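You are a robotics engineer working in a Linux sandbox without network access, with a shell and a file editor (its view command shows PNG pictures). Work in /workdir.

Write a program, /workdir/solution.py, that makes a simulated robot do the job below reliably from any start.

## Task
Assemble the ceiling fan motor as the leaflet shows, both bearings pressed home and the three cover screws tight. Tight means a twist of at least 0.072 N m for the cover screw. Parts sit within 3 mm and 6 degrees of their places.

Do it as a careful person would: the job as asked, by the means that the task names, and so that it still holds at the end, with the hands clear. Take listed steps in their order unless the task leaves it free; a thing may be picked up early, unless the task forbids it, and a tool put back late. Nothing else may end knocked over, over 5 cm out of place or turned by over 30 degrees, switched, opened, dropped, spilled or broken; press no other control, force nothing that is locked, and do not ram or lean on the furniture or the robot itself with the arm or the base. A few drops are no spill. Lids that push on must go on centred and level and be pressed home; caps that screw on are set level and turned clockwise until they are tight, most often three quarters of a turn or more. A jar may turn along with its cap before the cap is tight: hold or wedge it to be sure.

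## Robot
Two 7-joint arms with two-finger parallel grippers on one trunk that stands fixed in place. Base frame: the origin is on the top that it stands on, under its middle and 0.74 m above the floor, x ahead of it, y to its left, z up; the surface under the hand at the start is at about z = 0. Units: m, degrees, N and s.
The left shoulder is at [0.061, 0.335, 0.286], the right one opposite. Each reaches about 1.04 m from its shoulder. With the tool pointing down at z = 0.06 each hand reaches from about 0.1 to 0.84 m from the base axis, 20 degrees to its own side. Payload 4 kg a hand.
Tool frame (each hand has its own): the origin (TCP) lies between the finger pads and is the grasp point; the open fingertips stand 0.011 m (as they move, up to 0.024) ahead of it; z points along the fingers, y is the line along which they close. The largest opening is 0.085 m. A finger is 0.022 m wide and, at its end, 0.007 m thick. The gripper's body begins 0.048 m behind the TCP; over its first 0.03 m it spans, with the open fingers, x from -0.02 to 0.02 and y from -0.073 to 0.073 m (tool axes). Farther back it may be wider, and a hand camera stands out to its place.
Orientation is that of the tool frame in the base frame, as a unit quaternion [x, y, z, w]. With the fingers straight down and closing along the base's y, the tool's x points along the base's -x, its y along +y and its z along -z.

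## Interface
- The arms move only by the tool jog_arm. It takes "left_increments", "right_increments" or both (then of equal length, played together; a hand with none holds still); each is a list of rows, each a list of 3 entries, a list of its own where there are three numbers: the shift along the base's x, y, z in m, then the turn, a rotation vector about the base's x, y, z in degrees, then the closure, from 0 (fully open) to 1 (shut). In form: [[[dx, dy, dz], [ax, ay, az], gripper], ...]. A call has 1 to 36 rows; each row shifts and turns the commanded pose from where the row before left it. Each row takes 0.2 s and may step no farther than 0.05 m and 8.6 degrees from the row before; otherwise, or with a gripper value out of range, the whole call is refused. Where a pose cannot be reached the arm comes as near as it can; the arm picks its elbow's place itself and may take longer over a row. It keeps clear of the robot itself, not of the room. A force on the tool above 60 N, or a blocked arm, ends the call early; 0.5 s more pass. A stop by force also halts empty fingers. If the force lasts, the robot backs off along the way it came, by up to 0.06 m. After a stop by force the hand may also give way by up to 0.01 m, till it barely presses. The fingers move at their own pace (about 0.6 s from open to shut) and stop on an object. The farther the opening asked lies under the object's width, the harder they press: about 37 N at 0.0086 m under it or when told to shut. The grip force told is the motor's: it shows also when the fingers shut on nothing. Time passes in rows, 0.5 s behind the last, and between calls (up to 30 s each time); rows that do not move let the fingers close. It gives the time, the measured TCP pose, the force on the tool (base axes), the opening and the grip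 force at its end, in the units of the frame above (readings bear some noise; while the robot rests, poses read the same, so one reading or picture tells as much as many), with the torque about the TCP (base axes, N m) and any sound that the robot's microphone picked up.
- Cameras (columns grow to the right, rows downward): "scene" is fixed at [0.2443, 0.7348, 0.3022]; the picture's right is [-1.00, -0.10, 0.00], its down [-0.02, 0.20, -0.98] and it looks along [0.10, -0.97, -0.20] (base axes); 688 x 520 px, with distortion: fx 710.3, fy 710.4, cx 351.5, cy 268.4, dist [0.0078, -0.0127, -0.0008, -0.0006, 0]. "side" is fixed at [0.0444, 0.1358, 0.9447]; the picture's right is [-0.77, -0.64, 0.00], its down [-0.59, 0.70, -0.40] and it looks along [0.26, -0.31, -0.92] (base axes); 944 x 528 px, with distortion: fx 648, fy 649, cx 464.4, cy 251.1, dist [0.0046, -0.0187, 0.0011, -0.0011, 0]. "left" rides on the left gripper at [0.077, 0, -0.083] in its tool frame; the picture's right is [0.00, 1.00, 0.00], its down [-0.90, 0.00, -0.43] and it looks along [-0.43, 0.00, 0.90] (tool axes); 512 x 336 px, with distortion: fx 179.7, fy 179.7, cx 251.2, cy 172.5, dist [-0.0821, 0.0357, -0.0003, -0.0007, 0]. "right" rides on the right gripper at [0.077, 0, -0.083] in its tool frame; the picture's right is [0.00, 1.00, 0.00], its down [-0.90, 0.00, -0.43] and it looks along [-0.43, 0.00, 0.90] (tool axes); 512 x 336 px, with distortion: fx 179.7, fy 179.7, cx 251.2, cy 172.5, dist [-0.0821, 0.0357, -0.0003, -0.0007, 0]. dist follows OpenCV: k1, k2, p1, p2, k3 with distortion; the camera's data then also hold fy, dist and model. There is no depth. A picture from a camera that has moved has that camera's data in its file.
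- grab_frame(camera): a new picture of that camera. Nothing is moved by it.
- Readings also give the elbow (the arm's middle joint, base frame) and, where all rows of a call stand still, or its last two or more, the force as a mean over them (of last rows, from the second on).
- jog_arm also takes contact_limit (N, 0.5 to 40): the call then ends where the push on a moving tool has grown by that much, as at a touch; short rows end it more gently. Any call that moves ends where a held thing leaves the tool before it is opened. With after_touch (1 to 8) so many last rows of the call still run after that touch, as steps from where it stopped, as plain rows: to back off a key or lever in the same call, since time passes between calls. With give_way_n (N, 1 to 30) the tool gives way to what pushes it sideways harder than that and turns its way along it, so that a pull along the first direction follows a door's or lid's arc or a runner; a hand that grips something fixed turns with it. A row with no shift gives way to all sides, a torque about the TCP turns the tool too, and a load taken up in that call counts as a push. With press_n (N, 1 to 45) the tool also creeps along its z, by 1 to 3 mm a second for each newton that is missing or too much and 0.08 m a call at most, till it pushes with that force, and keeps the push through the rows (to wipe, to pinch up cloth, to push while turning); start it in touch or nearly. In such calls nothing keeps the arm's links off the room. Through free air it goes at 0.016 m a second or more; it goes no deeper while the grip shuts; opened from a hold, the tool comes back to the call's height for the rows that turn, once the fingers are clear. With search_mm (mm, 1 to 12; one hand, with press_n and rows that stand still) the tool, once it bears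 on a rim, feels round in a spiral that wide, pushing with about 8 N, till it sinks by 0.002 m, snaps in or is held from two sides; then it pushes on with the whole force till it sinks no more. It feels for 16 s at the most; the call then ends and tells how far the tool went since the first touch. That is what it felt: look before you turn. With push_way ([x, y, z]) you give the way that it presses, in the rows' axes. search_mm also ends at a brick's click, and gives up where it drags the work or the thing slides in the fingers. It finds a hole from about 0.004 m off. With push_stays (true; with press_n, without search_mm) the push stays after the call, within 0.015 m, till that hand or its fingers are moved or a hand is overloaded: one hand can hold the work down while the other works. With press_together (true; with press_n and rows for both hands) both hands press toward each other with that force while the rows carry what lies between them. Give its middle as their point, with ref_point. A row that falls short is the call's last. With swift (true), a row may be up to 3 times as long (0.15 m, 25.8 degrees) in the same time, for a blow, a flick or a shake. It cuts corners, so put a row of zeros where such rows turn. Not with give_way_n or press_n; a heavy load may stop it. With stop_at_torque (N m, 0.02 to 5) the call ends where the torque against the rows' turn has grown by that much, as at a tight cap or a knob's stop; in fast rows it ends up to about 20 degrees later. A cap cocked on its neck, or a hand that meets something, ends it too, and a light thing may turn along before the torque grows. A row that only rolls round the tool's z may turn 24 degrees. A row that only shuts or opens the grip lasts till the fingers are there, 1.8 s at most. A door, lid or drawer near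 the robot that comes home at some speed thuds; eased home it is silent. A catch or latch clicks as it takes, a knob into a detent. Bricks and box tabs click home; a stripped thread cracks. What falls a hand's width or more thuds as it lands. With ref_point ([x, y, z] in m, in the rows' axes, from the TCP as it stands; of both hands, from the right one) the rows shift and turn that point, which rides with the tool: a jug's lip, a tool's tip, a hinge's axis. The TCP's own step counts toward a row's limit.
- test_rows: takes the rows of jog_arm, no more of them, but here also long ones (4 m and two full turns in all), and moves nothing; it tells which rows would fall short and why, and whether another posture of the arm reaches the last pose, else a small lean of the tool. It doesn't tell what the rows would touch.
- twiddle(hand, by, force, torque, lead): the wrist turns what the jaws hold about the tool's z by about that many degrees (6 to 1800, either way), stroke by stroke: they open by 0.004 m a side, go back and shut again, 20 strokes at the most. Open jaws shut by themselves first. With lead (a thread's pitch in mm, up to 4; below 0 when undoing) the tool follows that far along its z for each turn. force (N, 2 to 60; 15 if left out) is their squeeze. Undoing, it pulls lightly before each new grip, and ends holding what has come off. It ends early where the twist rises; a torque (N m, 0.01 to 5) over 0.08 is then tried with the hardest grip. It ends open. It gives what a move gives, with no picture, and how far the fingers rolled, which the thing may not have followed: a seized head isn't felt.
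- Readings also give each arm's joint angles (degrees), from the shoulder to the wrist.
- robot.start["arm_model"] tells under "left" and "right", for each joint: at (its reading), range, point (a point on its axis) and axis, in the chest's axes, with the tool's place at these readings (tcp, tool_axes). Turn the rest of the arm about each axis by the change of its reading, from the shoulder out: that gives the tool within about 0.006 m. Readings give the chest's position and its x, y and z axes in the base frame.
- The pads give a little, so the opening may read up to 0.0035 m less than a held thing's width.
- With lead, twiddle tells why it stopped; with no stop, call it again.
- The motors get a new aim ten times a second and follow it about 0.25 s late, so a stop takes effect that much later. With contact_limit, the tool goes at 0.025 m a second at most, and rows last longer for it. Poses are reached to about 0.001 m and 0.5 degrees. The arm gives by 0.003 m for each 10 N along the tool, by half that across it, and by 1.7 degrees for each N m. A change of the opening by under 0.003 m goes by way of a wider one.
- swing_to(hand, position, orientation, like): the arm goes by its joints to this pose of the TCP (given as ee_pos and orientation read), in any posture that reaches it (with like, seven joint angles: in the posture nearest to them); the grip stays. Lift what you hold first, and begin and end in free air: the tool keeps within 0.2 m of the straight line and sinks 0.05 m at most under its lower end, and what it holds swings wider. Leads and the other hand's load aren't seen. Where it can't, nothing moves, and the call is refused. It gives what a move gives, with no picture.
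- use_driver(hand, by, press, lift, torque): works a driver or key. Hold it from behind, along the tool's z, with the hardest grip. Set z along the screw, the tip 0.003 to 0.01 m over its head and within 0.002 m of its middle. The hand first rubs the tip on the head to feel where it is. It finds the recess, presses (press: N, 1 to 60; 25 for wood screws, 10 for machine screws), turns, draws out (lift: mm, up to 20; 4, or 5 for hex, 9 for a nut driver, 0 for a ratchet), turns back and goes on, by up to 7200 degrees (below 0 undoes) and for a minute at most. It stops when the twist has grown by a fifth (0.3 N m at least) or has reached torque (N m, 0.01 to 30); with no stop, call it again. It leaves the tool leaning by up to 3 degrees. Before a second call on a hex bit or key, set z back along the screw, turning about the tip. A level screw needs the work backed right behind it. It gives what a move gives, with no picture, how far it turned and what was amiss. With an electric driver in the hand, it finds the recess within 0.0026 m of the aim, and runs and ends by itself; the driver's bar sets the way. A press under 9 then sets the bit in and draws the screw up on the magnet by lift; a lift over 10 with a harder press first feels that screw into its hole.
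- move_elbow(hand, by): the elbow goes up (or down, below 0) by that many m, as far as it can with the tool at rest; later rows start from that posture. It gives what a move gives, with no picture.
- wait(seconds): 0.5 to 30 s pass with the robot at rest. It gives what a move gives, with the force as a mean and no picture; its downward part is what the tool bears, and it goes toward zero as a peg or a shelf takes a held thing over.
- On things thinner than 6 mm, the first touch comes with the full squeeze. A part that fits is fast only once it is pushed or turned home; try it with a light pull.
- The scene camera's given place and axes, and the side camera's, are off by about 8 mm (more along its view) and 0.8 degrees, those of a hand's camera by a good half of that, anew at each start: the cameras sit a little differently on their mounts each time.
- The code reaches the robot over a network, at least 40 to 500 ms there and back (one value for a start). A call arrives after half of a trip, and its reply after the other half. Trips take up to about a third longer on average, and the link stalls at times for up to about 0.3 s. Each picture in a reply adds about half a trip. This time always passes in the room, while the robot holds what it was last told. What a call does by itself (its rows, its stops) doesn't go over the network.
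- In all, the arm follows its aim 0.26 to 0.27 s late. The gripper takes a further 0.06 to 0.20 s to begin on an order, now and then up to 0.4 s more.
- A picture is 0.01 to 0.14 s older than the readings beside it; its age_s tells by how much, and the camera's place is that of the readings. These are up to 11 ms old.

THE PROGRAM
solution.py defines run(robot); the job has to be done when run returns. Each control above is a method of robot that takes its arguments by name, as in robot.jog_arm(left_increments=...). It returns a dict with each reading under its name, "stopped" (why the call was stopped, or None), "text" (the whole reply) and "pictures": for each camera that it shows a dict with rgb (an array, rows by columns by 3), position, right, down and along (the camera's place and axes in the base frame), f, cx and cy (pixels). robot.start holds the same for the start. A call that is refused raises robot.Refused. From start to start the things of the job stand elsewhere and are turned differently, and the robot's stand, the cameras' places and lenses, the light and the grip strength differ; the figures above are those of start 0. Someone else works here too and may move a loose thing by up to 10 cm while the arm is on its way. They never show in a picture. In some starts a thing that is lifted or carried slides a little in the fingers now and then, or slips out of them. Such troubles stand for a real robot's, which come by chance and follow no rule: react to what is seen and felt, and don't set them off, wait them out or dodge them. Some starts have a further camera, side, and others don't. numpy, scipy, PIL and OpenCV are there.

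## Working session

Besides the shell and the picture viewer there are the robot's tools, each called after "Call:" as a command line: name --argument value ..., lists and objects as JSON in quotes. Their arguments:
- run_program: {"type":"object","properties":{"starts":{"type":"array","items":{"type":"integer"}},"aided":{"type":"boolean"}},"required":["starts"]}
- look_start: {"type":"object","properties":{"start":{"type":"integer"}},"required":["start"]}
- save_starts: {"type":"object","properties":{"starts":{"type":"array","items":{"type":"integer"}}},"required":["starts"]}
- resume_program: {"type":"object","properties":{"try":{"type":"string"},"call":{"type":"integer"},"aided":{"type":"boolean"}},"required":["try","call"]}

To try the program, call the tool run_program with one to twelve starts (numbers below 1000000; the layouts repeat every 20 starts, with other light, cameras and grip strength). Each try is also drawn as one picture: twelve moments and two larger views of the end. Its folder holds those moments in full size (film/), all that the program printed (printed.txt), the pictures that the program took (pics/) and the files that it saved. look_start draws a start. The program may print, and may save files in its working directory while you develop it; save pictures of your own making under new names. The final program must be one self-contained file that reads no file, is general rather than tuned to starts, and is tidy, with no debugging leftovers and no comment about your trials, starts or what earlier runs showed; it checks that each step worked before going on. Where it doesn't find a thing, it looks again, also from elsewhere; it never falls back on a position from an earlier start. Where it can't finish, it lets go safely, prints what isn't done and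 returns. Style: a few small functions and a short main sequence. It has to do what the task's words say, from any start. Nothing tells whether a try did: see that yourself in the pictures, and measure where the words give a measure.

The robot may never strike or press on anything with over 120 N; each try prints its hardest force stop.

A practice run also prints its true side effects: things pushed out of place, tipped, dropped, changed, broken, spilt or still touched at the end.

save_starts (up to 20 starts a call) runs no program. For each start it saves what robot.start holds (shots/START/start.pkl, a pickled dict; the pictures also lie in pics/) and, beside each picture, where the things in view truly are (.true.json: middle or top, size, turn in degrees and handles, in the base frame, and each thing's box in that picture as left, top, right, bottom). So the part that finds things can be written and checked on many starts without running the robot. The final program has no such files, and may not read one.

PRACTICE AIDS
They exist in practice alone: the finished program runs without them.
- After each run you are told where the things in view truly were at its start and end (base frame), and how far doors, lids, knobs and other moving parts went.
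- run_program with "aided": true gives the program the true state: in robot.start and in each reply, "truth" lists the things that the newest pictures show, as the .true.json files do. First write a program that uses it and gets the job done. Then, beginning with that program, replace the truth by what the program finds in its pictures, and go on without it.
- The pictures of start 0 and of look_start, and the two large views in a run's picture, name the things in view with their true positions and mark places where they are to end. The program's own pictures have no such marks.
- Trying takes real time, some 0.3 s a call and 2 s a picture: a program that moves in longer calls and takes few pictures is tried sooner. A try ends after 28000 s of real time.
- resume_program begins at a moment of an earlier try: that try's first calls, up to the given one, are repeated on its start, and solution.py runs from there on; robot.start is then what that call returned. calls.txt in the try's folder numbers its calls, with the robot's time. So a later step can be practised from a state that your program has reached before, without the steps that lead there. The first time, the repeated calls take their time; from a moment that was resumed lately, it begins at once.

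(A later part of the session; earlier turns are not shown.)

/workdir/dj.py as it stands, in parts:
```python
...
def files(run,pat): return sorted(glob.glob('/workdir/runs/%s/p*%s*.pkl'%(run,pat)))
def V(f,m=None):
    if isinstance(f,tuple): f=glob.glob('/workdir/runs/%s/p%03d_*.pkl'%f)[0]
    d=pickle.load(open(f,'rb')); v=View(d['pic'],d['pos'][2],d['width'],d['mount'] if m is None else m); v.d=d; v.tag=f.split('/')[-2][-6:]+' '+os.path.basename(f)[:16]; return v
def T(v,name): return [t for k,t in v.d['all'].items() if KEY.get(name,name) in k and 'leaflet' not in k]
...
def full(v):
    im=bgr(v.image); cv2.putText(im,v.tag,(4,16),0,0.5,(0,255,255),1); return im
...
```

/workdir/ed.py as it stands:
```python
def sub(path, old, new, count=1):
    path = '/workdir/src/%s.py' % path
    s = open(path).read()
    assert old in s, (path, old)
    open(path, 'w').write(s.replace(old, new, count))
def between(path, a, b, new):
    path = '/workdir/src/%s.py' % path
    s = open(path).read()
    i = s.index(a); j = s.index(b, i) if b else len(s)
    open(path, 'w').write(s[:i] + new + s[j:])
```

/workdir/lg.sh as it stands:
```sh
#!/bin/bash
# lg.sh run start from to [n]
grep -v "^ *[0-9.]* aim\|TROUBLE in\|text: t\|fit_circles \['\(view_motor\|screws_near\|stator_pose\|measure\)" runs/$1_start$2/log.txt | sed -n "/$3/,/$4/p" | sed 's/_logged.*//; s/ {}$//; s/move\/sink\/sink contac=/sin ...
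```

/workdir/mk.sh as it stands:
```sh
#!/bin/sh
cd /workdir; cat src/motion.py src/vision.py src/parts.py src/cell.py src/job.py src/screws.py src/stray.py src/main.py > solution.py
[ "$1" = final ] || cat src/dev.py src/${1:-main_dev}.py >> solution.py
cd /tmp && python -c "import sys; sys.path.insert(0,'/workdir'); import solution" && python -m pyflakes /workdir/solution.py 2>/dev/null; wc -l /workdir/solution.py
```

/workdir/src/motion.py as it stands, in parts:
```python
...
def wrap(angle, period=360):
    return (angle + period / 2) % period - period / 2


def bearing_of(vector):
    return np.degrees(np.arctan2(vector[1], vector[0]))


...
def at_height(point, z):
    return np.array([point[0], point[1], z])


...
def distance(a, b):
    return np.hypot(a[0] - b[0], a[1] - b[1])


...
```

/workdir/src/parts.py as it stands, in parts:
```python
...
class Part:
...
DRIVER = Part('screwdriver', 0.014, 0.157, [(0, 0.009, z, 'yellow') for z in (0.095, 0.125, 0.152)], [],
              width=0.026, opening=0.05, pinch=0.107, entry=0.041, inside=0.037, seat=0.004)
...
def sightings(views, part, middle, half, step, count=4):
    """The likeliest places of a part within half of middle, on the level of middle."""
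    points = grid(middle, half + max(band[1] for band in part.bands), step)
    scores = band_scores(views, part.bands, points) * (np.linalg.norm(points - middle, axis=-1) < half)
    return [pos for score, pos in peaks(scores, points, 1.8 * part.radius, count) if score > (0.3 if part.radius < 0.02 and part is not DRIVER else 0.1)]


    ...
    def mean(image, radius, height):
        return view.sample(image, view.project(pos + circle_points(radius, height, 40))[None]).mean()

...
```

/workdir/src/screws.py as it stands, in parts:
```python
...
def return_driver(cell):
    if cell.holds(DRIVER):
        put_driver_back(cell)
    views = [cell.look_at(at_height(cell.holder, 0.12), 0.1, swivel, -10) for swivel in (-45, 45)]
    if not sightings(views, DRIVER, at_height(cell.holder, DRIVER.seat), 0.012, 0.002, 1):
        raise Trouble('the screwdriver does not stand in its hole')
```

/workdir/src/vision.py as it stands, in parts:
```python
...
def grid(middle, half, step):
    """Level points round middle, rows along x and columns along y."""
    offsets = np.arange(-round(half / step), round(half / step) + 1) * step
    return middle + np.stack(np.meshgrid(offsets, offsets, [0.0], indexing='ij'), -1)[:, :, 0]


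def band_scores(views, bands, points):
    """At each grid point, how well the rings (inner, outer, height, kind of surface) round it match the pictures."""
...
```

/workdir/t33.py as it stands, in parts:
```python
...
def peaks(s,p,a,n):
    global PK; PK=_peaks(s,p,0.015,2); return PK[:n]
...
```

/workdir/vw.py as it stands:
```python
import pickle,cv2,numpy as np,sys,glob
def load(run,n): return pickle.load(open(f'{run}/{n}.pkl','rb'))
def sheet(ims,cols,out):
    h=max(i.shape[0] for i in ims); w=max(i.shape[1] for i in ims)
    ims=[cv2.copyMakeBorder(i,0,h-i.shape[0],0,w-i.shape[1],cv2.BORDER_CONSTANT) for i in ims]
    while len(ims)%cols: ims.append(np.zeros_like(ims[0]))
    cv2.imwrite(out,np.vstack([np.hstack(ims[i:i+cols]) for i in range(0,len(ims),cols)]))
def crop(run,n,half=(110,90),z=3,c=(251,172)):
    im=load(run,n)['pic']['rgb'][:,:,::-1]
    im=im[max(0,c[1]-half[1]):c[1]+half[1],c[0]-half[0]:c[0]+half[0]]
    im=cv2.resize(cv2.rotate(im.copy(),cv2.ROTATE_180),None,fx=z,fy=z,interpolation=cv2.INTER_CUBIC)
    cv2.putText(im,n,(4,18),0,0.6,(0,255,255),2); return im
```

```bash
cd /workdir && cat > t55.py <<'E'
from dj import *
ims=[]
for d in sorted(glob.glob('runs/03[23]_*')):
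    fs=[f for f in files(d[5:],'return_driver') if 'feel_tip' not in f]
    for k in range(0,len(fs),2):
        vs=[V(f) for f in fs[k:k+2]]; t=T(vs[-1],'screwdriver')[0]; m=at_height(t['centre'],DRIVER.seat)
        pts=grid(m,0.021,0.002); sel=np.linalg.norm(pts-m,axis=-1)<0.012
        s=band_scores(vs,DRIVER.bands,pts)*sel
        each=[(band_scores(vs,[b],pts)*sel).max() for b in DRIVER.bands]
        print(d[5:],'%.2f'%s.max(),np.round(each,2))
        if s.max()<0.25: ims+=[full(v) for v in vs]
sheet(ims[:6],2,'/workdir/v/a.png')
E
python t55.py
```

```text
032_start2 0.26 [0.67 0.92 0.58]
032_start26 0.23 [0.53 0.78 0.68]
032_start3 0.22 [0.56 0.75 0.57]
032_start31 0.51 [0.73 0.96 0.92]
032_start44 0.65 [0.77 0.9  0.97]
032_start45 0.11 [0.52 0.73 0.56]
032_start47 0.16 [0.54 0.82 0.59]
032_start50 0.30 [0.55 0.73 0.94]
032_start53 0.35 [0.54 0.96 0.98]
032_start54 0.28 [0.53 0.81 0.75]
032_start57 0.23 [0.62 0.8  0.77]
032_start59 0.48 [0.64 0.97 0.99]
033_start60 0.42 [0.64 0.95 0.97]
033_start61 0.36 [0.61 0.95 0.89]
033_start62 0.16 [0.56 0.76 0.54]
033_start63 0.35 [0.64 0.89 0.72]
033_start64 0.51 [0.59 0.96 1.  ]
033_start65 0.25 [0.59 0.91 0.72]
033_start66 0.16 [0.49 0.69 0.55]
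033_start68 0.21 [0.61 0.81 0.58]
033_start69 0.09 [0.48 0.7  0.64]
033_start69 0.17 [0.53 0.71 0.59]
033_start70 0.50 [0.64 0.98 0.96]
033_start71 0.13 [0.49 0.75 0.63]
033_start72 0.43 [0.61 0.95 0.99]
```

View /workdir/v/a.png

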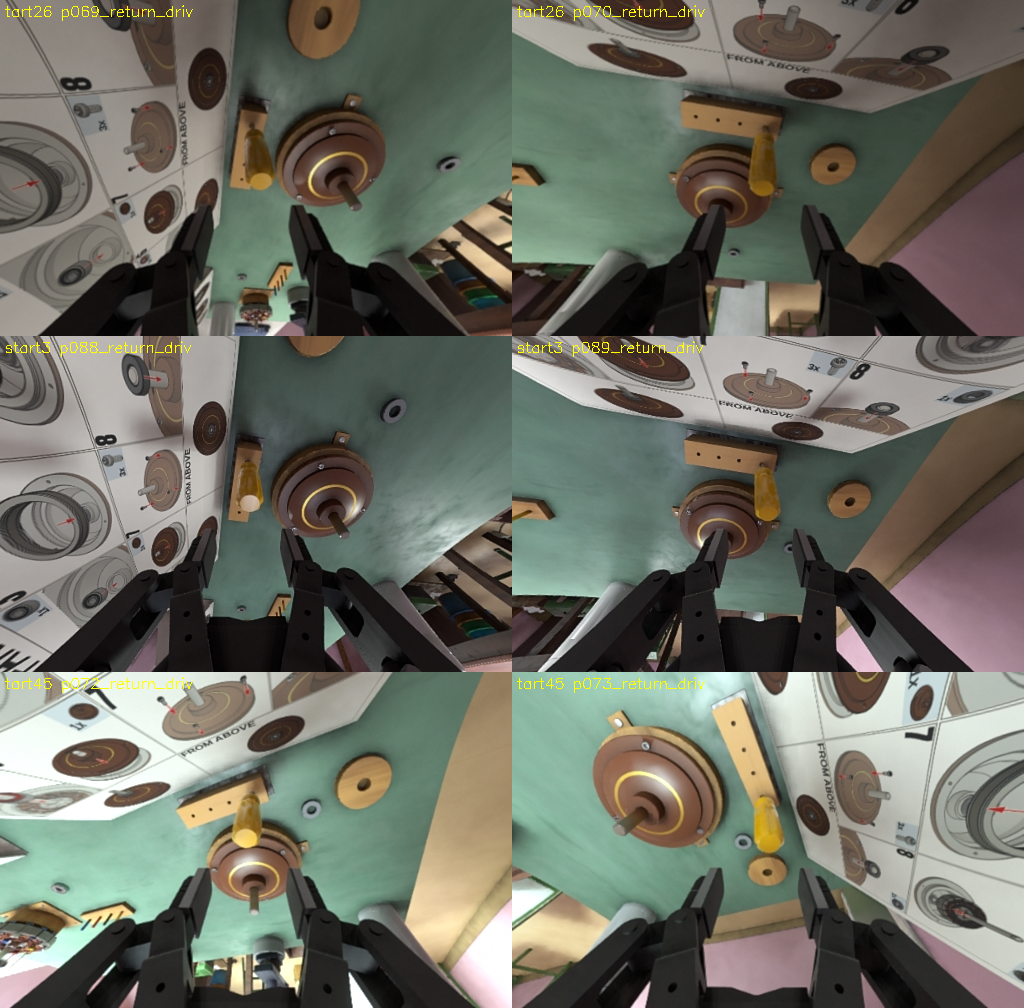

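```bash
cd /workdir && cat > t55.py <<'E'
from dj import *
ALT={'now':DRIVER.bands,'mid':[(0,0.009,z,'yellow') for z in (0.11,0.125,0.14)],'two':[(0,0.009,z,'yellow') for z in (0.11,0.14)],'two8':[(0,0.008,z,'yellow') for z in (0.105,0.142)]}
R={k:[] for k in ALT}; S={k:[] for k in ALT}
for d in sorted(glob.glob('runs/03[23]_*')):
    fs=[f for f in files(d[5:],'return_driver') if 'feel_tip' not in f]
    vs=[V(f) for f in fs[:2]]; t=T(vs[-1],'screwdriver')[0]; m=at_height(t['centre'],DRIVER.seat)
    pts=grid(m,0.021,0.002); sel=np.linalg.norm(pts-m,axis=-1)<0.012
    for k,b in ALT.items(): R[k].append((band_scores(vs,b,pts)*sel).max())
    last=V(files(d[5:],'inspect')[0]); ov=[V(f,last.mount) for f in files(d[5:],'overview')[:5]]; c=last.d['centre']; t=np.array(T(last,'screwdriver')[0]['centre'])
    pts=grid(c,0.209,0.003); sel=np.linalg.norm(pts-c,axis=-1)<0.2
    for k,b in ALT.items():
        pk=peaks(band_scores(ov,b,pts)*sel,pts,0.035,2)
        S[k].append((pk[0][0],pk[1][0],wrap(bearing_of(pk[0][1]-c)-bearing_of(t-c)),1000*distance(pk[0][1],t)))
for k in ALT:
    s=np.array(S[k]); print(k,'check',np.round(np.sort(R[k])[[0,1,2,12]],2),'survey',np.round(np.sort(s[:,0])[[0,1,2,12]],2),'second max %.2f'%s[:,1].max(),'angle %.2f +- %.2f max %.2f'%(s[:,2].mean(),s[:,2].std(),abs(s[:,2]).max()),'dist max %.1f'%s[:,3].max())
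E
python t55.py
```

```text
now check [0.09 0.11 0.13 0.28] survey [0.26 0.28 0.29 0.54] second max 0.01 angle 0.95 +- 0.87 max 3.51 dist max 9.8
mid check [0.23 0.26 0.27 0.5 ] survey [0.41 0.42 0.47 0.76] second max 0.12 angle 0.90 +- 1.51 max 5.38 dist max 15.6
two check [0.33 0.35 0.4  0.55] survey [0.53 0.54 0.58 0.81] second max 0.29 angle 0.96 +- 1.48 max 5.38 dist max 15.6
two8 check [0.27 0.32 0.36 0.52] survey [0.51 0.53 0.56 0.8 ] second max 0.33 angle 1.04 +- 1.53 max 5.38 dist max 15.6
```

```bash
cd /workdir && python - <<'E'
from ed import *
sub('screws',"""    if not sightings(views, DRIVER, at_height(cell.holder, DRIVER.seat), 0.012, 0.002, 1):""",
"""    if band_scores(views, DRIVER.bands[1:2], grid(at_height(cell.holder, DRIVER.seat), 0.02, 0.002)).max() < 0.45:""")
E
./mk.sh && rm -rf old/src035 && cp -r src old/src035
```

```text
1541 /workdir/solution.py
```

Call:
run_program --starts '[100,101,102,103,106,107,113,114,115,116,118,119]'

```text
start 100: the program ran to its end; ended at 1616 s after 1062 calls; force stops 0; side effects: none; picture: runs/035_start100/film.png
truly, at the start (base frame, m): rotor ring middle [0.251, -0.306, 0.009], turned 102.0 degrees; wound stator middle [0.43, -0.264, 0.061], turned -81.0 degrees; upper motor cover middle [0.415, 0.145, 0.021], turned -70.0 degrees; grey dust seal middle [0.231, -0.133, 0.005], turned 180.0 degrees; small black bearing middle [0.201, 0.006, 0.005], turned 68.0 degrees; large red bearing middle [0.187, 0.086, 0.006], turned 75.0 degrees; cover screw middle [0.505, -0.035, 0.041], turned -90.0 degrees; cover screw middle [0.505, -0.065, 0.041], turned -90.0 degrees; cover screw middle [0.505, -0.095, 0.041], turned -90.0 degrees; yellow screwdriver middle [0.505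, -0.128, 0.083], turned -90.0 degrees; stator block middle [0.43, -0.264, 0.008], turned -81.0 degrees; ceiling fan motor leaflet middle [0.637, -0.08, 0.133], turned -90.0 degrees; lower motor cover middle [0.36, -0.08, 0.018], turned -90.0 degrees; yellow sleeve middle [0.32, 0.31, 0.03], turned -90.0 degrees; black sleeve middle [0.32, 0.35, 0.03], turned -90.0 degrees; red sleeve middle [0.32, 0.39, 0.03], turned -90.0 degrees
truly, at the end (base frame, m): rotor ring middle [0.36, -0.08, 0.036], turned 71.0 degrees; wound stator middle [0.359, -0.081, 0.066], turned -53.0 degrees; upper motor cover middle [0.359, -0.081, 0.057], turned -91.0 degrees; grey dust seal middle [0.359, -0.081, 0.083], turned -166.0 degrees; small black bearing middle [0.359, -0.081, 0.013], turned 36.0 degrees; large red bearing middle [0.359, -0.081, 0.06], turned 44.0 degrees; cover screw middle [0.395, -0.145, 0.038], turned 101.0 degrees; cover screw middle [0.397, -0.017, 0.038], turned -146.0 degrees; yellow screwdriver middle [0.504, -0.129, 0.083], turned -104.0 degrees; lower motor cover middle [0.359, -0.081, 0.018], turned -91.0 degrees; ceiling fan motor leaflet middle [0.637, -0.08, 0.133], turned -90.0 degrees; stator block middle [0.429, -0.266, 0.008], turned -81.0 degrees; large stator middle [0.36, 0.57, 0.061], turned -90.0 degrees
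The motor is assembled.
t 1615.5 real 3117

start 101: the program ran to its end; ended at 1815 s after 953 calls; force stops 0; side effects: none; picture: runs/035_start101/film.png
truly, at the start (base frame, m): rotor ring middle [0.204, -0.28, 0.009], turned 20.0 degrees; wound stator middle [0.448, -0.332, 0.061], turned -109.0 degrees; upper motor cover middle [0.419, 0.141, 0.021], turned -74.0 degrees; grey dust seal middle [0.465, -0.225, 0.005], turned -128.0 degrees; small black bearing middle [0.24, 0.102, 0.005], turned -173.0 degrees; large red bearing middle [0.204, -0.091, 0.006], turned -160.0 degrees; cover screw middle [0.505, -0.035, 0.041], turned -90.0 degrees; cover screw middle [0.505, -0.065, 0.041], turned -90.0 degrees; cover screw middle [0.505, -0.095, 0.041], turned -90.0 degrees; yellow screwdriver middle [0.505, -0.128, 0.083], turned -90.0 degrees; yellow sleeve middle [0.32, 0.31, 0.03], turned -90.0 degrees; stator block middle [0.448, -0.332, 0.008], turned -109.0 degrees; black sleeve middle [0.32, 0.35, 0.03], turned -90.0 degrees; ceiling fan motor leaflet middle [0.637, -0.08, 0.133], turned -90.0 degrees; lower motor cover middle [0.36, -0.08, 0.018], turned -90.0 degrees; red sleeve middle [0.32, 0.39, 0.03], turned -90.0 degrees
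truly, at the end (base frame, m): rotor ring middle [0.36, -0.079, 0.036], turned 52.0 degrees; wound stator middle [0.36, -0.079, 0.066], turned -64.0 degrees; upper motor cover middle [0.359, -0.08, 0.057], turned -90.0 degrees; grey dust seal middle [0.359, -0.079, 0.083], turned -99.0 degrees; small black bearing middle [0.36, -0.079, 0.013], turned 177.0 degrees; large red bearing middle [0.36, -0.079, 0.06], turned -131.0 degrees; cover screw middle [0.286, -0.078, 0.038], turned 158.0 degrees; cover screw middle [0.396, -0.144, 0.038], turned 100.0 degrees; cover screw middle [0.398, -0.016, 0.038], turned -142.0 degrees; yellow screwdriver middle [0.502, -0.129, 0.082], turned -75.0 degrees; lower motor cover middle [0.36, -0.079, 0.018], turned -91.0 degrees; ceiling fan motor leaflet middle [0.637, -0.08, 0.133], turned -90.0 degrees; stator block middle [0.447, -0.332, 0.008], turned -108.0 degrees; large stator middle [0.36, 0.57, 0.061], turned -90.0 degrees
The motor is assembled.
t 1814.3 real 3027

start 102: the program ran to its end; ended at 2117 s after 1385 calls; force stops 0; side effects: none; picture: runs/035_start102/film.png
truly, at the start (base frame, m): rotor ring middle [0.187, -0.592, 0.009], turned 164.0 degrees; wound stator middle [0.459, -0.609, 0.056], turned -86.0 degrees; upper motor cover middle [0.423, -0.142, 0.021], turned -79.0 degrees; grey dust seal middle [0.151, -0.381, 0.005], turned 120.0 degrees; small black bearing middle [0.288, -0.184, 0.005], turned 179.0 degrees; large red bearing middle [0.207, -0.23, 0.006], turned -36.0 degrees; cover screw middle [0.505, -0.335, 0.041], turned -90.0 degrees; cover screw middle [0.505, -0.365, 0.041], turned -90.0 degrees; cover screw middle [0.505, -0.395, 0.041], turned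 -90.0 degrees; yellow screwdriver middle [0.505, -0.428, 0.083], turned -90.0 degrees; ceiling fan motor leaflet middle [0.637, -0.38, 0.133], turned -90.0 degrees; lower motor cover middle [0.36, -0.38, 0.018], turned -90.0 degrees; stator block middle [0.473, -0.518, 0.008], turned -91.0 degrees; yellow sleeve middle [0.32, 0.01, 0.03], turned -90.0 degrees; black sleeve middle [0.32, 0.05, 0.03], turned -90.0 degrees; red sleeve middle [0.32, 0.09, 0.03], turned -90.0 degrees
truly, at the end (base frame, m): rotor ring middle [0.359, -0.379, 0.036], turned -132.0 degrees; wound stator middle [0.359, -0.379, 0.066], turned 3.0 degrees; upper motor cover middle [0.359, -0.379, 0.057], turned -93.0 degrees; grey dust seal middle [0.36, -0.379, 0.083], turned -178.0 degrees; small black bearing middle [0.359, -0.379, 0.013], turned 147.0 degrees; large red bearing middle [0.359, -0.379, 0.06], turned -54.0 degrees; cover screw middle [0.285, -0.375, 0.038], turned 151.0 degrees; cover screw middle [0.392, -0.445, 0.038], turned 102.0 degrees; yellow screwdriver middle [0.504, -0.428, 0.083], turned -104.0 degrees; lower motor cover middle [0.359, -0.379, 0.018], turned -93.0 degrees; stator block middle [0.473, -0.518, 0.008], turned -91.0 degrees; ceiling fan motor leaflet middle [0.637, -0.38, 0.133], turned -90.0 degrees
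[fit the rotor ring] Trouble: the rotor ring has moved
[fit the rotor ring] Trouble: the rotor ring has slid in the fingers
[fit the upper cover] Trouble: the holes of the two covers do not line up
[fit the upper cover] Trouble: stopped in row 8 (right hand): the held thing left the tool; the commanded pose is now the measured one
[set screw 2] Trouble: the screw does not go in
The motor is assembled.
t 2117.4 real 3429

start 103: the program ran to its end; ended at 998 s after 737 calls; force stops 0; side effects: none; picture: runs/035_start103/film.png
truly, at the start (base frame, m): rotor ring middle [0.57, -0.62, 0.009], turned 57.0 degrees; wound stator middle [0.703, -0.347, 0.056], turned -118.0 degrees; upper motor cover middle [0.375, -0.161, 0.021], turned 57.0 degrees; grey dust seal middle [0.591, -0.45, 0.005], turned -77.0 degrees; small black bearing middle [0.345, -0.43, 0.005], turned 101.0 degrees; large red bearing middle [0.439, -0.487, 0.006], turned -173.0 degrees; cover screw middle [0.594, -0.163, 0.041], turned -45.0 degrees; cover screw middle [0.615, -0.184, 0.041], turned -45.0 degrees; cover screw middle [0.636, -0.205, 0.041], turned -45.0 degrees; yellow sleeve middle [0.219, -0.049, 0.03], turned -45.0 degrees; black sleeve middle [0.191, -0.021, 0.03], turned -45.0 degrees; red sleeve middle [0.163, 0.007, 0.03], turned -45.0 degrees; shielded bearing middle [0.24, 0.099, 0.005], turned -45.0 degrees; sleeve rack middle [0.177, -0.007, 0.014], turned -45.0 degrees; blue sleeve middle [0.134, 0.035, 0.03], turned -45.0 degrees; yellow screwdriver middle [0.66, -0.228, 0.083], turned -45.0 degrees
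truly, at the end (base frame, m): rotor ring middle [0.523, -0.296, 0.036], turned 72.0 degrees; wound stator middle [0.523, -0.295, 0.066], turned -77.0 degrees; upper motor cover middle [0.523, -0.295, 0.057], turned 76.0 degrees; grey dust seal middle [0.591, -0.45, 0.005], turned -77.0 degrees; small black bearing middle [0.523, -0.296, 0.013], turned 154.0 degrees; large red bearing middle [0.523, -0.295, 0.059], turned -141.0 degrees; cover screw middle [0.615, -0.184, 0.041], turned -45.0 degrees; cover screw middle [0.636, -0.205, 0.041], turned -45.0 degrees; yellow screwdriver middle [0.66, -0.228, 0.083], turned -45.0 degrees; lower motor cover middle [0.524, -0.296, 0.018], turned -44.0 degrees; stator leaflet middle [0.257, 0.356, 0.133], turned -45.0 degrees; ceiling fan motor leaflet middle [0.708, -0.094, 0.133], turned -45.0 degrees; shielded bearing middle [0.24, 0.099, 0.005], turned -45.0 degrees
[press the black bearing home] Trouble: stopped in row 17 (right hand): the held thing left the tool; the commanded pose is now the measured one
[press the red bearing home] Trouble: the large red bearing did not come up
[set screw 1] Trouble: stopped in row 9 (right hand): the held thing left the tool; the commanded pose is now the measured one
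[set screw 1] Trouble: the fingers did not get the stray screw
[set screw 1] Trouble: the fingers did not get the stray screw
[set screw 1] Trouble: the fingers did not get the stray screw
[set screw 1] Trouble: the fingers did not get the stray screw
[set screw 1] Trouble: the fingers did not get the stray screw
[set screw 1] Trouble: the fingers did not get the stray screw
[set screw 1] Trouble: the fingers did not get the stray screw
Not done: set screw 1; set screw 2; set screw 3; tighten screw 1; tighten screw 2; tighten screw 3; put the screwdriver back; fit the dust seal
t 998.0 real 1258

start 106: the program ran to its end; ended at 1659 s after 1084 calls; force stops 0; side effects: none; picture: runs/035_start106/film.png
truly, at the start (base frame, m): rotor ring middle [0.518, -0.592, 0.009], turned -89.0 degrees; wound stator middle [0.765, -0.431, 0.056], turned 93.0 degrees; upper motor cover middle [0.409, -0.138, 0.021], turned -137.0 degrees; grey dust seal middle [0.375, -0.49, 0.005], turned -91.0 degrees; small black bearing middle [0.212, -0.141, 0.005], turned 47.0 degrees; large red bearing middle [0.276, -0.241, 0.006], turned -9.0 degrees; cover screw middle [0.594, -0.163, 0.041], turned -45.0 degrees; cover screw middle [0.615, -0.184, 0.041], turned -45.0 degrees; cover screw middle [0.636, -0.205, 0.041], turned -45.0 degrees; yellow sleeve middle [0.219, -0.049, 0.03], turned -45.0 degrees; black sleeve middle [0.191, -0.021, 0.03], turned -45.0 degrees; shielded bearing middle [0.24, 0.099, 0.005], turned -45.0 degrees; red sleeve middle [0.163, 0.007, 0.03], turned -45.0 degrees; sleeve rack middle [0.177, -0.007, 0.014], turned -45.0 degrees; blue sleeve middle [0.134, 0.035, 0.03], turned -45.0 degrees; yellow screwdriver middle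 [0.66, -0.228, 0.083], turned -45.0 degrees
truly, at the end (base frame, m): rotor ring middle [0.523, -0.296, 0.036], turned -63.0 degrees; wound stator middle [0.523, -0.297, 0.066], turned 125.0 degrees; upper motor cover middle [0.523, -0.296, 0.057], turned -168.0 degrees; grey dust seal middle [0.522, -0.297, 0.083], turned -60.0 degrees; small black bearing middle [0.523, -0.296, 0.013], turned -3.0 degrees; large red bearing middle [0.523, -0.297, 0.06], turned -42.0 degrees; cover screw middle [0.467, -0.345, 0.038], turned -167.0 degrees; cover screw middle [0.593, -0.32, 0.038], turned 133.0 degrees; cover screw middle [0.508, -0.224, 0.038], turned -124.0 degrees; yellow screwdriver middle [0.658, -0.231, 0.082], turned -59.0 degrees; lower motor cover middle [0.523, -0.296, 0.018], turned -48.0 degrees; ceiling fan motor leaflet middle [0.715, -0.098, 0.133], turned -44.0 degrees; stator block middle [0.714, -0.366, 0.008], turned -44.0 degrees; stator leaflet middle [0.257, 0.356, 0.133], turned -45.0 degrees; shielded bearing middle [0.24, 0.099, 0.005], turned -45.0 degrees
[tighten screw 2] Trouble: the screwdriver has slid in the fingers
The motor is assembled.
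t 1658.5 real 2950

start 107: the program ran to its end; ended at 1929 s after 1141 calls; force stops 0; side effects: none; picture: runs/035_start107/film.png
truly, at the start (base frame, m): rotor ring middle [0.172, -0.599, 0.009], turned -20.0 degrees; wound stator middle [0.437, -0.606, 0.061], turned -104.0 degrees; upper motor cover middle [0.363, -0.123, 0.021], turned -84.0 degrees; grey dust seal middle [0.178, -0.37, 0.005], turned -19.0 degrees; small black bearing middle [0.191, -0.255, 0.005], turned 157.0 degrees; large red bearing middle [0.181, -0.124, 0.006], turned 11.0 degrees; cover screw middle [0.505, -0.335, 0.041], turned -90.0 degrees; cover screw middle [0.505, -0.365, 0.041], turned -90.0 degrees; cover screw middle [0.505, -0.395, 0.041], turned -90.0 degrees; yellow sleeve middle [0.32, 0.01, 0.03], turned -90.0 degrees; black sleeve middle [0.32, 0.05, 0.03], turned -90.0 degrees; stator block middle [0.437, -0.606, 0.008], turned -104.0 degrees; yellow screwdriver middle [0.505, -0.428, 0.083], turned -90.0 degrees; red sleeve middle [0.32, 0.09, 0.03], turned -90.0 degrees; sleeve rack middle [0.32, 0.07, 0.014], turned -90.0 degrees; blue sleeve middle [0.32, 0.13, 0.03], turned -90.0 degrees
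truly, at the end (base frame, m): rotor ring middle [0.361, -0.38, 0.036], turned 37.0 degrees; wound stator middle [0.361, -0.38, 0.066], turned -92.0 degrees; upper motor cover middle [0.361, -0.381, 0.057], turned -93.0 degrees; grey dust seal middle [0.361, -0.381, 0.083], turned 55.0 degrees; small black bearing middle [0.361, -0.38, 0.013], turned -161.0 degrees; large red bearing middle [0.361, -0.38, 0.06], turned -36.0 degrees; cover screw middle [0.287, -0.376, 0.038], turned 137.0 degrees; cover screw middle [0.395, -0.445, 0.038], turned 86.0 degrees; cover screw middle [0.401, -0.317, 0.038], turned -146.0 degrees; yellow screwdriver middle [0.508, -0.429, 0.082], turned -103.0 degrees; lower motor cover middle [0.361, -0.38, 0.018], turned -93.0 degrees; ceiling fan motor leaflet middle [0.637, -0.38, 0.133], turned -90.0 degrees; stator block middle [0.436, -0.603, 0.008], turned -104.0 degrees
[tighten screw 2] Trouble: the screwdriver has slid in the fingers
The motor is assembled.
t 1928.6 real 3313

start 113: the program ran to its end; ended at 1544 s after 907 calls; force stops 0; side effects: none; picture: runs/035_start113/film.png
truly, at the start (base frame, m): rotor ring middle [0.223, -0.257, 0.009], turned -6.0 degrees; wound stator middle [0.374, -0.277, 0.056], turned -25.0 degrees; upper motor cover middle [0.408, 0.172, 0.021], turned -76.0 degrees; grey dust seal middle [0.21, -0.078, 0.005], turned -77.0 degrees; small black bearing middle [0.239, 0.032, 0.005], turned -122.0 degrees; large red bearing middle [0.175, -0.015, 0.006], turned 17.0 degrees; cover screw middle [0.505, -0.035, 0.041], turned -90.0 degrees; cover screw middle [0.505, -0.065, 0.041], turned -90.0 degrees; cover screw middle [0.505, -0.095, 0.041], turned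 -90.0 degrees; yellow screwdriver middle [0.505, -0.128, 0.083], turned -90.0 degrees; stator block middle [0.461, -0.29, 0.008], turned -69.0 degrees; yellow sleeve middle [0.32, 0.31, 0.03], turned -90.0 degrees; ceiling fan motor leaflet middle [0.637, -0.08, 0.133], turned -90.0 degrees; lower motor cover middle [0.36, -0.08, 0.018], turned -90.0 degrees; black sleeve middle [0.32, 0.35, 0.03], turned -90.0 degrees; red sleeve middle [0.32, 0.39, 0.03], turned -90.0 degrees
truly, at the end (base frame, m): rotor ring middle [0.36, -0.08, 0.036], turned 38.0 degrees; wound stator middle [0.36, -0.08, 0.066], turned 38.0 degrees; upper motor cover middle [0.36, -0.08, 0.057], turned -92.0 degrees; grey dust seal middle [0.36, -0.081, 0.083], turned -32.0 degrees; small black bearing middle [0.36, -0.08, 0.013], turned -168.0 degrees; large red bearing middle [0.36, -0.08, 0.06], turned -15.0 degrees; cover screw middle [0.286, -0.078, 0.038], turned 158.0 degrees; cover screw middle [0.395, -0.145, 0.038], turned 96.0 degrees; cover screw middle [0.399, -0.017, 0.038], turned -148.0 degrees; yellow screwdriver middle [0.502, -0.129, 0.082], turned -89.0 degrees; lower motor cover middle [0.36, -0.08, 0.018], turned -92.0 degrees; ceiling fan motor leaflet middle [0.637, -0.08, 0.133], turned -90.0 degrees; stator block middle [0.461, -0.29, 0.008], turned -69.0 degrees; large stator middle [0.36, 0.57, 0.061], turned -90.0 degrees
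The motor is assembled.
t 1544.4 real 2678

start 114: the program ran to its end; ended at 1924 s after 1028 calls; force stops 0; side effects: none; picture: runs/035_start114/film.png
truly, at the start (base frame, m): rotor ring middle [0.508, -0.631, 0.009], turned 58.0 degrees; wound stator middle [0.813, -0.441, 0.056], turned 111.0 degrees; upper motor cover middle [0.393, -0.111, 0.021], turned -33.0 degrees; grey dust seal middle [0.555, -0.432, 0.005], turned 126.0 degrees; small black bearing middle [0.392, -0.402, 0.005], turned -70.0 degrees; large red bearing middle [0.201, -0.241, 0.006], turned 157.0 degrees; cover screw middle [0.594, -0.162, 0.041], turned -45.0 degrees; cover screw middle [0.615, -0.184, 0.041], turned -45.0 degrees; cover screw middle [0.636, -0.205, 0.041], turned -45.0 degrees; ceiling fan motor leaflet middle [0.719, -0.101, 0.133], turned -45.0 degrees; yellow screwdriver middle [0.66, -0.228, 0.083], turned -45.0 degrees; lower motor cover middle [0.523, -0.297, 0.018], turned -45.0 degrees; yellow sleeve middle [0.219, -0.049, 0.03], turned -45.0 degrees; shielded bearing middle [0.24, 0.099, 0.005], turned -45.0 degrees; black sleeve middle [0.191, -0.021, 0.03], turned -45.0 degrees
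truly, at the end (base frame, m): rotor ring middle [0.523, -0.296, 0.036], turned 101.0 degrees; wound stator middle [0.523, -0.296, 0.066], turned 126.0 degrees; upper motor cover middle [0.523, -0.296, 0.057], turned -47.0 degrees; grey dust seal middle [0.522, -0.296, 0.083], turned -159.0 degrees; small black bearing middle [0.522, -0.297, 0.013], turned -71.0 degrees; large red bearing middle [0.523, -0.296, 0.06], turned 149.0 degrees; cover screw middle [0.593, -0.319, 0.038], turned 142.0 degrees; yellow screwdriver middle [0.658, -0.23, 0.082], turned -45.0 degrees; lower motor cover middle [0.522, -0.297, 0.018], turned -47.0 degrees; ceiling fan motor leaflet middle [0.719, -0.101, 0.133], turned -45.0 degrees; stator leaflet middle [0.257, 0.356, 0.133], turned -45.0 degrees; stator block middle [0.735, -0.381, 0.008], turned -45.0 degrees; shielded bearing middle [0.24, 0.099, 0.005], turned -45.0 degrees
[press the red bearing home] Trouble: the large red bearing has moved
The motor is assembled.
t 1923.5 real 3084

start 115: the program ran to its end; ended at 1439 s after 904 calls; force stops 0; side effects: none; picture: runs/035_start115/film.png
truly, at the start (base frame, m): rotor ring middle [0.235, -0.284, 0.009], turned -172.0 degrees; wound stator middle [0.443, -0.253, 0.056], turned 64.0 degrees; upper motor cover middle [0.424, 0.14, 0.021], turned 80.0 degrees; grey dust seal middle [0.236, -0.144, 0.005], turned -82.0 degrees; small black bearing middle [0.16, -0.044, 0.005], turned -39.0 degrees; large red bearing middle [0.256, 0.087, 0.006], turned -117.0 degrees; cover screw middle [0.505, -0.035, 0.041], turned -90.0 degrees; cover screw middle [0.505, -0.065, 0.041], turned -90.0 degrees; cover screw middle [0.505, -0.095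, 0.041], turned -90.0 degrees; yellow screwdriver middle [0.505, -0.128, 0.083], turned -90.0 degrees; ceiling fan motor leaflet middle [0.638, -0.086, 0.133], turned -92.0 degrees; stator block middle [0.467, -0.32, 0.008], turned -92.0 degrees; lower motor cover middle [0.36, -0.08, 0.018], turned -90.0 degrees; yellow sleeve middle [0.32, 0.31, 0.03], turned -90.0 degrees; shielded bearing middle [0.44, 0.4, 0.005], turned -90.0 degrees; black sleeve middle [0.32, 0.35, 0.03], turned -90.0 degrees
truly, at the end (base frame, m): rotor ring middle [0.359, -0.082, 0.036], turned -126.0 degrees; wound stator middle [0.359, -0.081, 0.066], turned -174.0 degrees; upper motor cover middle [0.359, -0.081, 0.057], turned 29.0 degrees; grey dust seal middle [0.359, -0.082, 0.083], turned -67.0 degrees; small black bearing middle [0.359, -0.081, 0.013], turned -24.0 degrees; large red bearing middle [0.359, -0.081, 0.06], turned -132.0 degrees; cover screw middle [0.285, -0.08, 0.038], turned 154.0 degrees; cover screw middle [0.395, -0.146, 0.038], turned 84.0 degrees; cover screw middle [0.397, -0.017, 0.038], turned -147.0 degrees; yellow screwdriver middle [0.508, -0.133, 0.082], turned -89.0 degrees; lower motor cover middle [0.359, -0.081, 0.018], turned -91.0 degrees; ceiling fan motor leaflet middle [0.638, -0.086, 0.133], turned -92.0 degrees; stator block middle [0.467, -0.32, 0.008], turned -92.0 degrees; large stator middle [0.36, 0.57, 0.061], turned -90.0 degrees
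The motor is assembled.
t 1438.5 real 2525

start 116: the program ran to its end; ended at 1379 s after 921 calls; force stops 0; side effects: none; picture: runs/035_start116/film.png
truly, at the start (base frame, m): rotor ring middle [0.265, -0.278, 0.009], turned 110.0 degrees; wound stator middle [0.444, -0.237, 0.056], turned 82.0 degrees; upper motor cover middle [0.4, 0.162, 0.021], turned -75.0 degrees; grey dust seal middle [0.217, 0.024, 0.005], turned 15.0 degrees; small black bearing middle [0.194, -0.109, 0.005], turned 56.0 degrees; large red bearing middle [0.243, 0.078, 0.006], turned -85.0 degrees; cover screw middle [0.505, -0.035, 0.041], turned -90.0 degrees; cover screw middle [0.505, -0.065, 0.041], turned -90.0 degrees; cover screw middle [0.505, -0.095, 0.041], turned -90.0 degrees; yellow screwdriver middle [0.505, -0.128, 0.083], turned -90.0 degrees; stator block middle [0.474, -0.308, 0.008], turned -101.0 degrees; ceiling fan motor leaflet middle [0.638, -0.092, 0.133], turned -91.0 degrees; lower motor cover middle [0.36, -0.08, 0.018], turned -90.0 degrees; yellow sleeve middle [0.32, 0.31, 0.03], turned -90.0 degrees; black sleeve middle [0.32, 0.35, 0.03], turned -90.0 degrees; shielded bearing middle [0.44, 0.4, 0.005], turned -90.0 degrees
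truly, at the end (base frame, m): rotor ring middle [0.359, -0.079, 0.036], turned 33.0 degrees; wound stator middle [0.359, -0.079, 0.066], turned -172.0 degrees; upper motor cover middle [0.359, -0.079, 0.057], turned -92.0 degrees; grey dust seal middle [0.217, 0.024, 0.005], turned 15.0 degrees; small black bearing middle [0.359, -0.079, 0.013], turned 54.0 degrees; large red bearing middle [0.359, -0.079, 0.06], turned -101.0 degrees; cover screw middle [0.285, -0.077, 0.043], turned -32.0 degrees; cover screw middle [0.505, -0.065, 0.041], turned -90.0 degrees; cover screw middle [0.505, -0.095, 0.041], turned -90.0 degrees; yellow screwdriver middle [0.505, -0.128, 0.083], turned -90.0 degrees; stator block middle [0.474, -0.308, 0.008], turned -101.0 degrees; ceiling fan motor leaflet middle [0.638, -0.092, 0.133], turned -91.0 degrees; large stator middle [0.36, 0.57, 0.061], turned -90.0 degrees; lower motor cover middle [0.359, -0.079, 0.018], turned -92.0 degrees
[set screw 1] Trouble: the screw does not stand in its hole
[set screw 1] Trouble: the fingers did not get the stray screw
[set screw 1] Trouble: the stray screw is not to be seen
[set screw 1] Trouble: the stray screw is not to be seen
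[set screw 1] Trouble: the stray screw does not lie well
[set screw 1] Trouble: the stray screw is not to be seen
[set screw 1] Trouble: the screw does not stand in its hole
[set screw 1] Trouble: the fingers did not get the stray screw
Not done: set screw 1; set screw 2; set screw 3; tighten screw 1; tighten screw 2; tighten screw 3; put the screwdriver back; fit the dust seal
t 1379.3 real 1756

start 118: the program ran to its end; ended at 1476 s after 963 calls; force stops 0; side effects: none; picture: runs/035_start118/film.png
truly, at the start (base frame, m): rotor ring middle [0.284, -0.361, 0.009], turned 135.0 degrees; wound stator middle [0.459, -0.361, 0.061], turned -65.0 degrees; upper motor cover middle [0.407, 0.113, 0.021], turned 100.0 degrees; grey dust seal middle [0.498, -0.235, 0.005], turned -34.0 degrees; small black bearing middle [0.434, -0.255, 0.005], turned -79.0 degrees; large red bearing middle [0.202, 0.173, 0.006], turned -172.0 degrees; cover screw middle [0.505, -0.085, 0.041], turned -90.0 degrees; cover screw middle [0.505, -0.115, 0.041], turned -90.0 degrees; cover screw middle [0.505, -0.145, 0.041], turned -90.0 degrees; yellow screwdriver middle [0.505, -0.178, 0.083], turned -90.0 degrees; ceiling fan motor leaflet middle [0.637, -0.13, 0.133], turned -90.0 degrees; stator block middle [0.459, -0.361, 0.008], turned -65.0 degrees; lower motor cover middle [0.36, -0.13, 0.018], turned -90.0 degrees; yellow sleeve middle [0.32, 0.26, 0.03], turned -90.0 degrees; shielded bearing middle [0.44, 0.35, 0.005], turned -90.0 degrees
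truly, at the end (base frame, m): rotor ring middle [0.361, -0.13, 0.036], turned -164.0 degrees; wound stator middle [0.361, -0.13, 0.066], turned -36.0 degrees; upper motor cover middle [0.361, -0.13, 0.057], turned 29.0 degrees; grey dust seal middle [0.36, -0.13, 0.083], turned -50.0 degrees; small black bearing middle [0.361, -0.13, 0.013], turned -156.0 degrees; large red bearing middle [0.361, -0.13, 0.06], turned 142.0 degrees; cover screw middle [0.287, -0.129, 0.038], turned 155.0 degrees; cover screw middle [0.397, -0.195, 0.038], turned 100.0 degrees; cover screw middle [0.399, -0.067, 0.038], turned -145.0 degrees; yellow screwdriver middle [0.502, -0.178, 0.082], turned -90.0 degrees; lower motor cover middle [0.361, -0.13, 0.018], turned -91.0 degrees; ceiling fan motor leaflet middle [0.637, -0.13, 0.133], turned -90.0 degrees; stator block middle [0.458, -0.361, 0.008], turned -65.0 degrees; large stator middle [0.36, 0.52, 0.061], turned -90.0 degrees
[fit the rotor ring] Trouble: the fingers missed the rotor ring
The motor is assembled.
t 1475.9 real 2558

start 119: the program ran to its end; ended at 1840 s after 1064 calls; force stops 0; side effects: none; picture: runs/035_start119/film.png
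truly, at the start (base frame, m): rotor ring middle [0.186, -0.22, 0.009], turned -89.0 degrees; wound stator middle [0.427, -0.358, 0.056], turned -18.0 degrees; upper motor cover middle [0.424, 0.181, 0.021], turned -90.0 degrees; grey dust seal middle [0.294, 0.043, 0.005], turned -101.0 degrees; small black bearing middle [0.237, -0.116, 0.005], turned 12.0 degrees; large red bearing middle [0.21, 0.115, 0.006], turned 38.0 degrees; cover screw middle [0.505, -0.035, 0.041], turned -90.0 degrees; cover screw middle [0.505, -0.065, 0.041], turned -90.0 degrees; cover screw middle [0.505, -0.095, 0.041], turned -90.0 degrees; yellow screwdriver middle [0.505, -0.128, 0.083], turned -90.0 degrees; stator block middle [0.475, -0.291, 0.008], turned -89.0 degrees; ceiling fan motor leaflet middle [0.637, -0.073, 0.133], turned -89.0 degrees; lower motor cover middle [0.36, -0.08, 0.018], turned -90.0 degrees; yellow sleeve middle [0.32, 0.31, 0.03], turned -90.0 degrees; black sleeve middle [0.32, 0.35, 0.03], turned -90.0 degrees; red sleeve middle [0.32, 0.39, 0.03], turned -90.0 degrees
truly, at the end (base frame, m): rotor ring middle [0.361, -0.08, 0.036], turned -76.0 degrees; wound stator middle [0.361, -0.081, 0.066], turned -15.0 degrees; upper motor cover middle [0.361, -0.08, 0.057], turned -91.0 degrees; grey dust seal middle [0.36, -0.081, 0.083], turned -176.0 degrees; small black bearing middle [0.361, -0.08, 0.013], turned 40.0 degrees; large red bearing middle [0.361, -0.081, 0.06], turned 3.0 degrees; cover screw middle [0.287, -0.079, 0.038], turned 153.0 degrees; cover screw middle [0.396, -0.145, 0.038], turned 98.0 degrees; cover screw middle [0.399, -0.017, 0.038], turned -143.0 degrees; yellow screwdriver middle [0.508, -0.128, 0.082], turned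 -104.0 degrees; lower motor cover middle [0.361, -0.08, 0.018], turned -91.0 degrees; ceiling fan motor leaflet middle [0.637, -0.073, 0.133], turned -89.0 degrees; stator block middle [0.475, -0.291, 0.008], turned -89.0 degrees; large stator middle [0.36, 0.57, 0.061], turned -90.0 degrees
[fit the rotor ring] Trouble: the rotor ring has slid in the fingers
[fit the stator] Trouble: the stator has slid in the fingers
The motor is assembled.
t 1839.4 real 2950
```

```bash
cd /workdir; ./lg.sh 035 116 "===== fit the upper" "NEVER" 75 200 | sed 's/ T \[[^]]*\]//'
```

```text
 484.0 ===== fit the upper cover True None call 359 real 688
 491.8 #362 p047_kit_views_set_screw
 498.6 #365 p048_kit_views_set_screw
 501.9 #368 p049_kit_views_set_screw
 501.9 spot_near ['find_screw'] 0.166 [1.  0.3]
 501.9 fit_circles ['find_screw'] shift [-0.  0.  0.] tilt 0.0 q 1.00
 501.9 find_screw [ 0.5048 -0.0352  0.033 ] 
 513.8 close_on screw miss [0.1 0.1 0. ] w 0.0083 grip 43.5
 517.0 pinch_screw held [ 6.9 -0.  35.6] w 0.0083
 528.3 #391 sink 3.5 [0.2807, -0.0797, 0.0709] F [0.8, -0.6, 0.5] w 0.0083 row 8: touch
 530.6    sunk: foot [ 0.2852 -0.0803  0.0349] F [0.8, -0.6, 0.5]
 532.8 insert screw
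 537.5 #398 p050_check_screw_set_screw
 537.5 spot_near ['check_screw'] 0.089 [ 2.5 -4.5]
 537.5 check_screw TROUBLE the screw does not stand in its hole w 0.0176
 551.4 #406 p051_kit_views_find_stray_recover_screw_set_s
 558.5 #409 p052_kit_views_find_stray_recover_screw_set_s
 561.8 #412 p053_kit_views_find_stray_recover_screw_set_s
 561.8 find_stray [-75, 1, 42] []
 575.2 #420 sink 3 [0.2771, -0.0792, 0.0677] F [0.1, -0.4, 1.5] w 0.0297 row 10: touch
 581.0 #424 move/grab/grab_anyhow contac=5 [0.2778, -0.0786, 0.0691] F [-0.4, 0.6, -0.3] w 0.0092 row 2: touch
 582.0 grab TROUBLE the fingers did not get the stray screw w 0.0092
 596.2 #435 sink 3 [0.5042, -0.0365, 0.0648] F [0.2, 0.5, 1.6] w 0.03 row 11: touch
 602.1 grab TROUBLE the fingers did not get the stray screw w 0.0
 602.1 recover_screw TROUBLE the fingers did not get the stray screw w 0.0
 615.2 #446 p054_kit_views_find_stray_recover_screw_set_s
 622.1 #449 p055_kit_views_find_stray_recover_screw_set_s
 625.4 #452 p056_kit_views_find_stray_recover_screw_set_s
 625.4 find_stray [-75, 3, 42] []
 636.9 #458 sink 3 [0.2766, -0.0772, 0.0678] F [-0.9, 0.4, 1.8] w 0.0299 row 10: touch
 644.9 grab w 0.0085 roll -49 tilt 30 
 648.5 square_up [ 38.  50. -32.  89.  32.  50. -26.]
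 653.0 #466 sink 3 [0.3793, 0.1524, 0.0262] F [-0.5, 0.0, -0.2] w 0.0085 row 11: touch
 661.3 lay_down heading 56 tilt 59
 664.7 square_up [ 42.  48. -25.  90.  25.  48. -20.]
 665.8 #473 p057_lay_out_recover_screw_set_screw
 665.8 fit_lying TROUBLE the stray screw is not to be seen w 0.0298
 665.8 recover_screw TROUBLE the stray screw is not to be seen w 0.0298
 679.6 #481 p058_kit_views_find_stray_recover_screw_set_s
 686.5 #484 p059_kit_views_find_stray_recover_screw_set_s
 689.7 #487 p060_kit_views_find_stray_recover_screw_set_s
 689.7 find_stray [30, 247, 0] []
 700.7 #495 sink 3 [0.3875, 0.1675, 0.0238] F [0.6, -0.4, 0.8] w 0.0298 row 11: touch
 708.9 grab w 0.0092 roll 48 tilt 0 
 711.6 square_up [ 47.  47. -16.  89.  16.  46. -13.]
 715.1 #503 sink 3 [0.3764, 0.1525, 0.0217] F [-1.4, 0.4, 0.9] w 0.0092 row 12: touch
 723.0 lay_down heading 56 tilt 59
 726.3 square_up [52. 46. -8. 90.  8. 45. -7.]
 727.4 #510 p061_lay_out_recover_screw_set_screw
 727.4 fit_lying off [0.4 4.4] heading 156 true []
 737.4 #518 sink 3 [0.3888, 0.1742, 0.0237] F [-0.8, -0.1, 0.5] w 0.0294 row 9: touch
 745.2 grab w 0.0168 roll 99 tilt 0 
 749.2 #524 sink 3 [0.3889, 0.1693, 0.0243] F [0.6, -0.1, 1.2] w 0.0168 row 15: touch
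 757.5 lay_down heading 56 tilt 0
 759.1 square_up [51. 46. -9. 90.  9. 45. -8.]
 760.2 #531 p062_lay_out_recover_screw_set_screw
 760.2 fit_lying TROUBLE the stray screw is not to be seen w 0.0301
 760.2 recover_screw TROUBLE the stray screw is not to be seen w 0.0301
 775.8 #539 p063_kit_views_find_stray_recover_screw_set_s
 782.6 #542 p064_kit_views_find_stray_recover_screw_set_s
 785.9 #545 p065_kit_views_find_stray_recover_screw_set_s
 785.9 find_stray [31, 247, 0] []
 796.9 #553 sink 3 [0.3899, 0.1675, 0.0237] F [-0.4, -0.4, 1.2] w 0.0305 row 10: touch
 805.0 grab w 0.0159 roll 3 tilt 0 
 806.7 square_up [ 46.  47. -18.  89.  18.  47. -14.]
 810.0 #561 sink 3 [0.3761, 0.1512, 0.0218] F [0.2, -0.4, 0.5] w 0.0159 row 12: touch
 817.4 lay_down heading 56 tilt 59
 820.7 square_up [52. 45. -8. 90.  8. 44. -6.]
 821.8 #568 p066_lay_out_recover_screw_set_screw
 821.8 fit_lying off [ 2.  -9.6] heading 144 true []
 831.5 #576 sink 3 [0.3904, 0.1607, 0.0235] F [-0.4, 0.3, 1.0] w 0.0299 row 9: touch
 839.5 grab w 0.0087 roll 87 tilt 0 
 843.1 #582 sink 3 [0.3874, 0.1686, 0.0243] F [0.0, -0.3, -0.2] w 0.0087 row 15: touch
 851.6 lay_down heading 56 tilt 0
 853.2 square_up [51. 46. -9. 89.  9. 45. -7.]
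```

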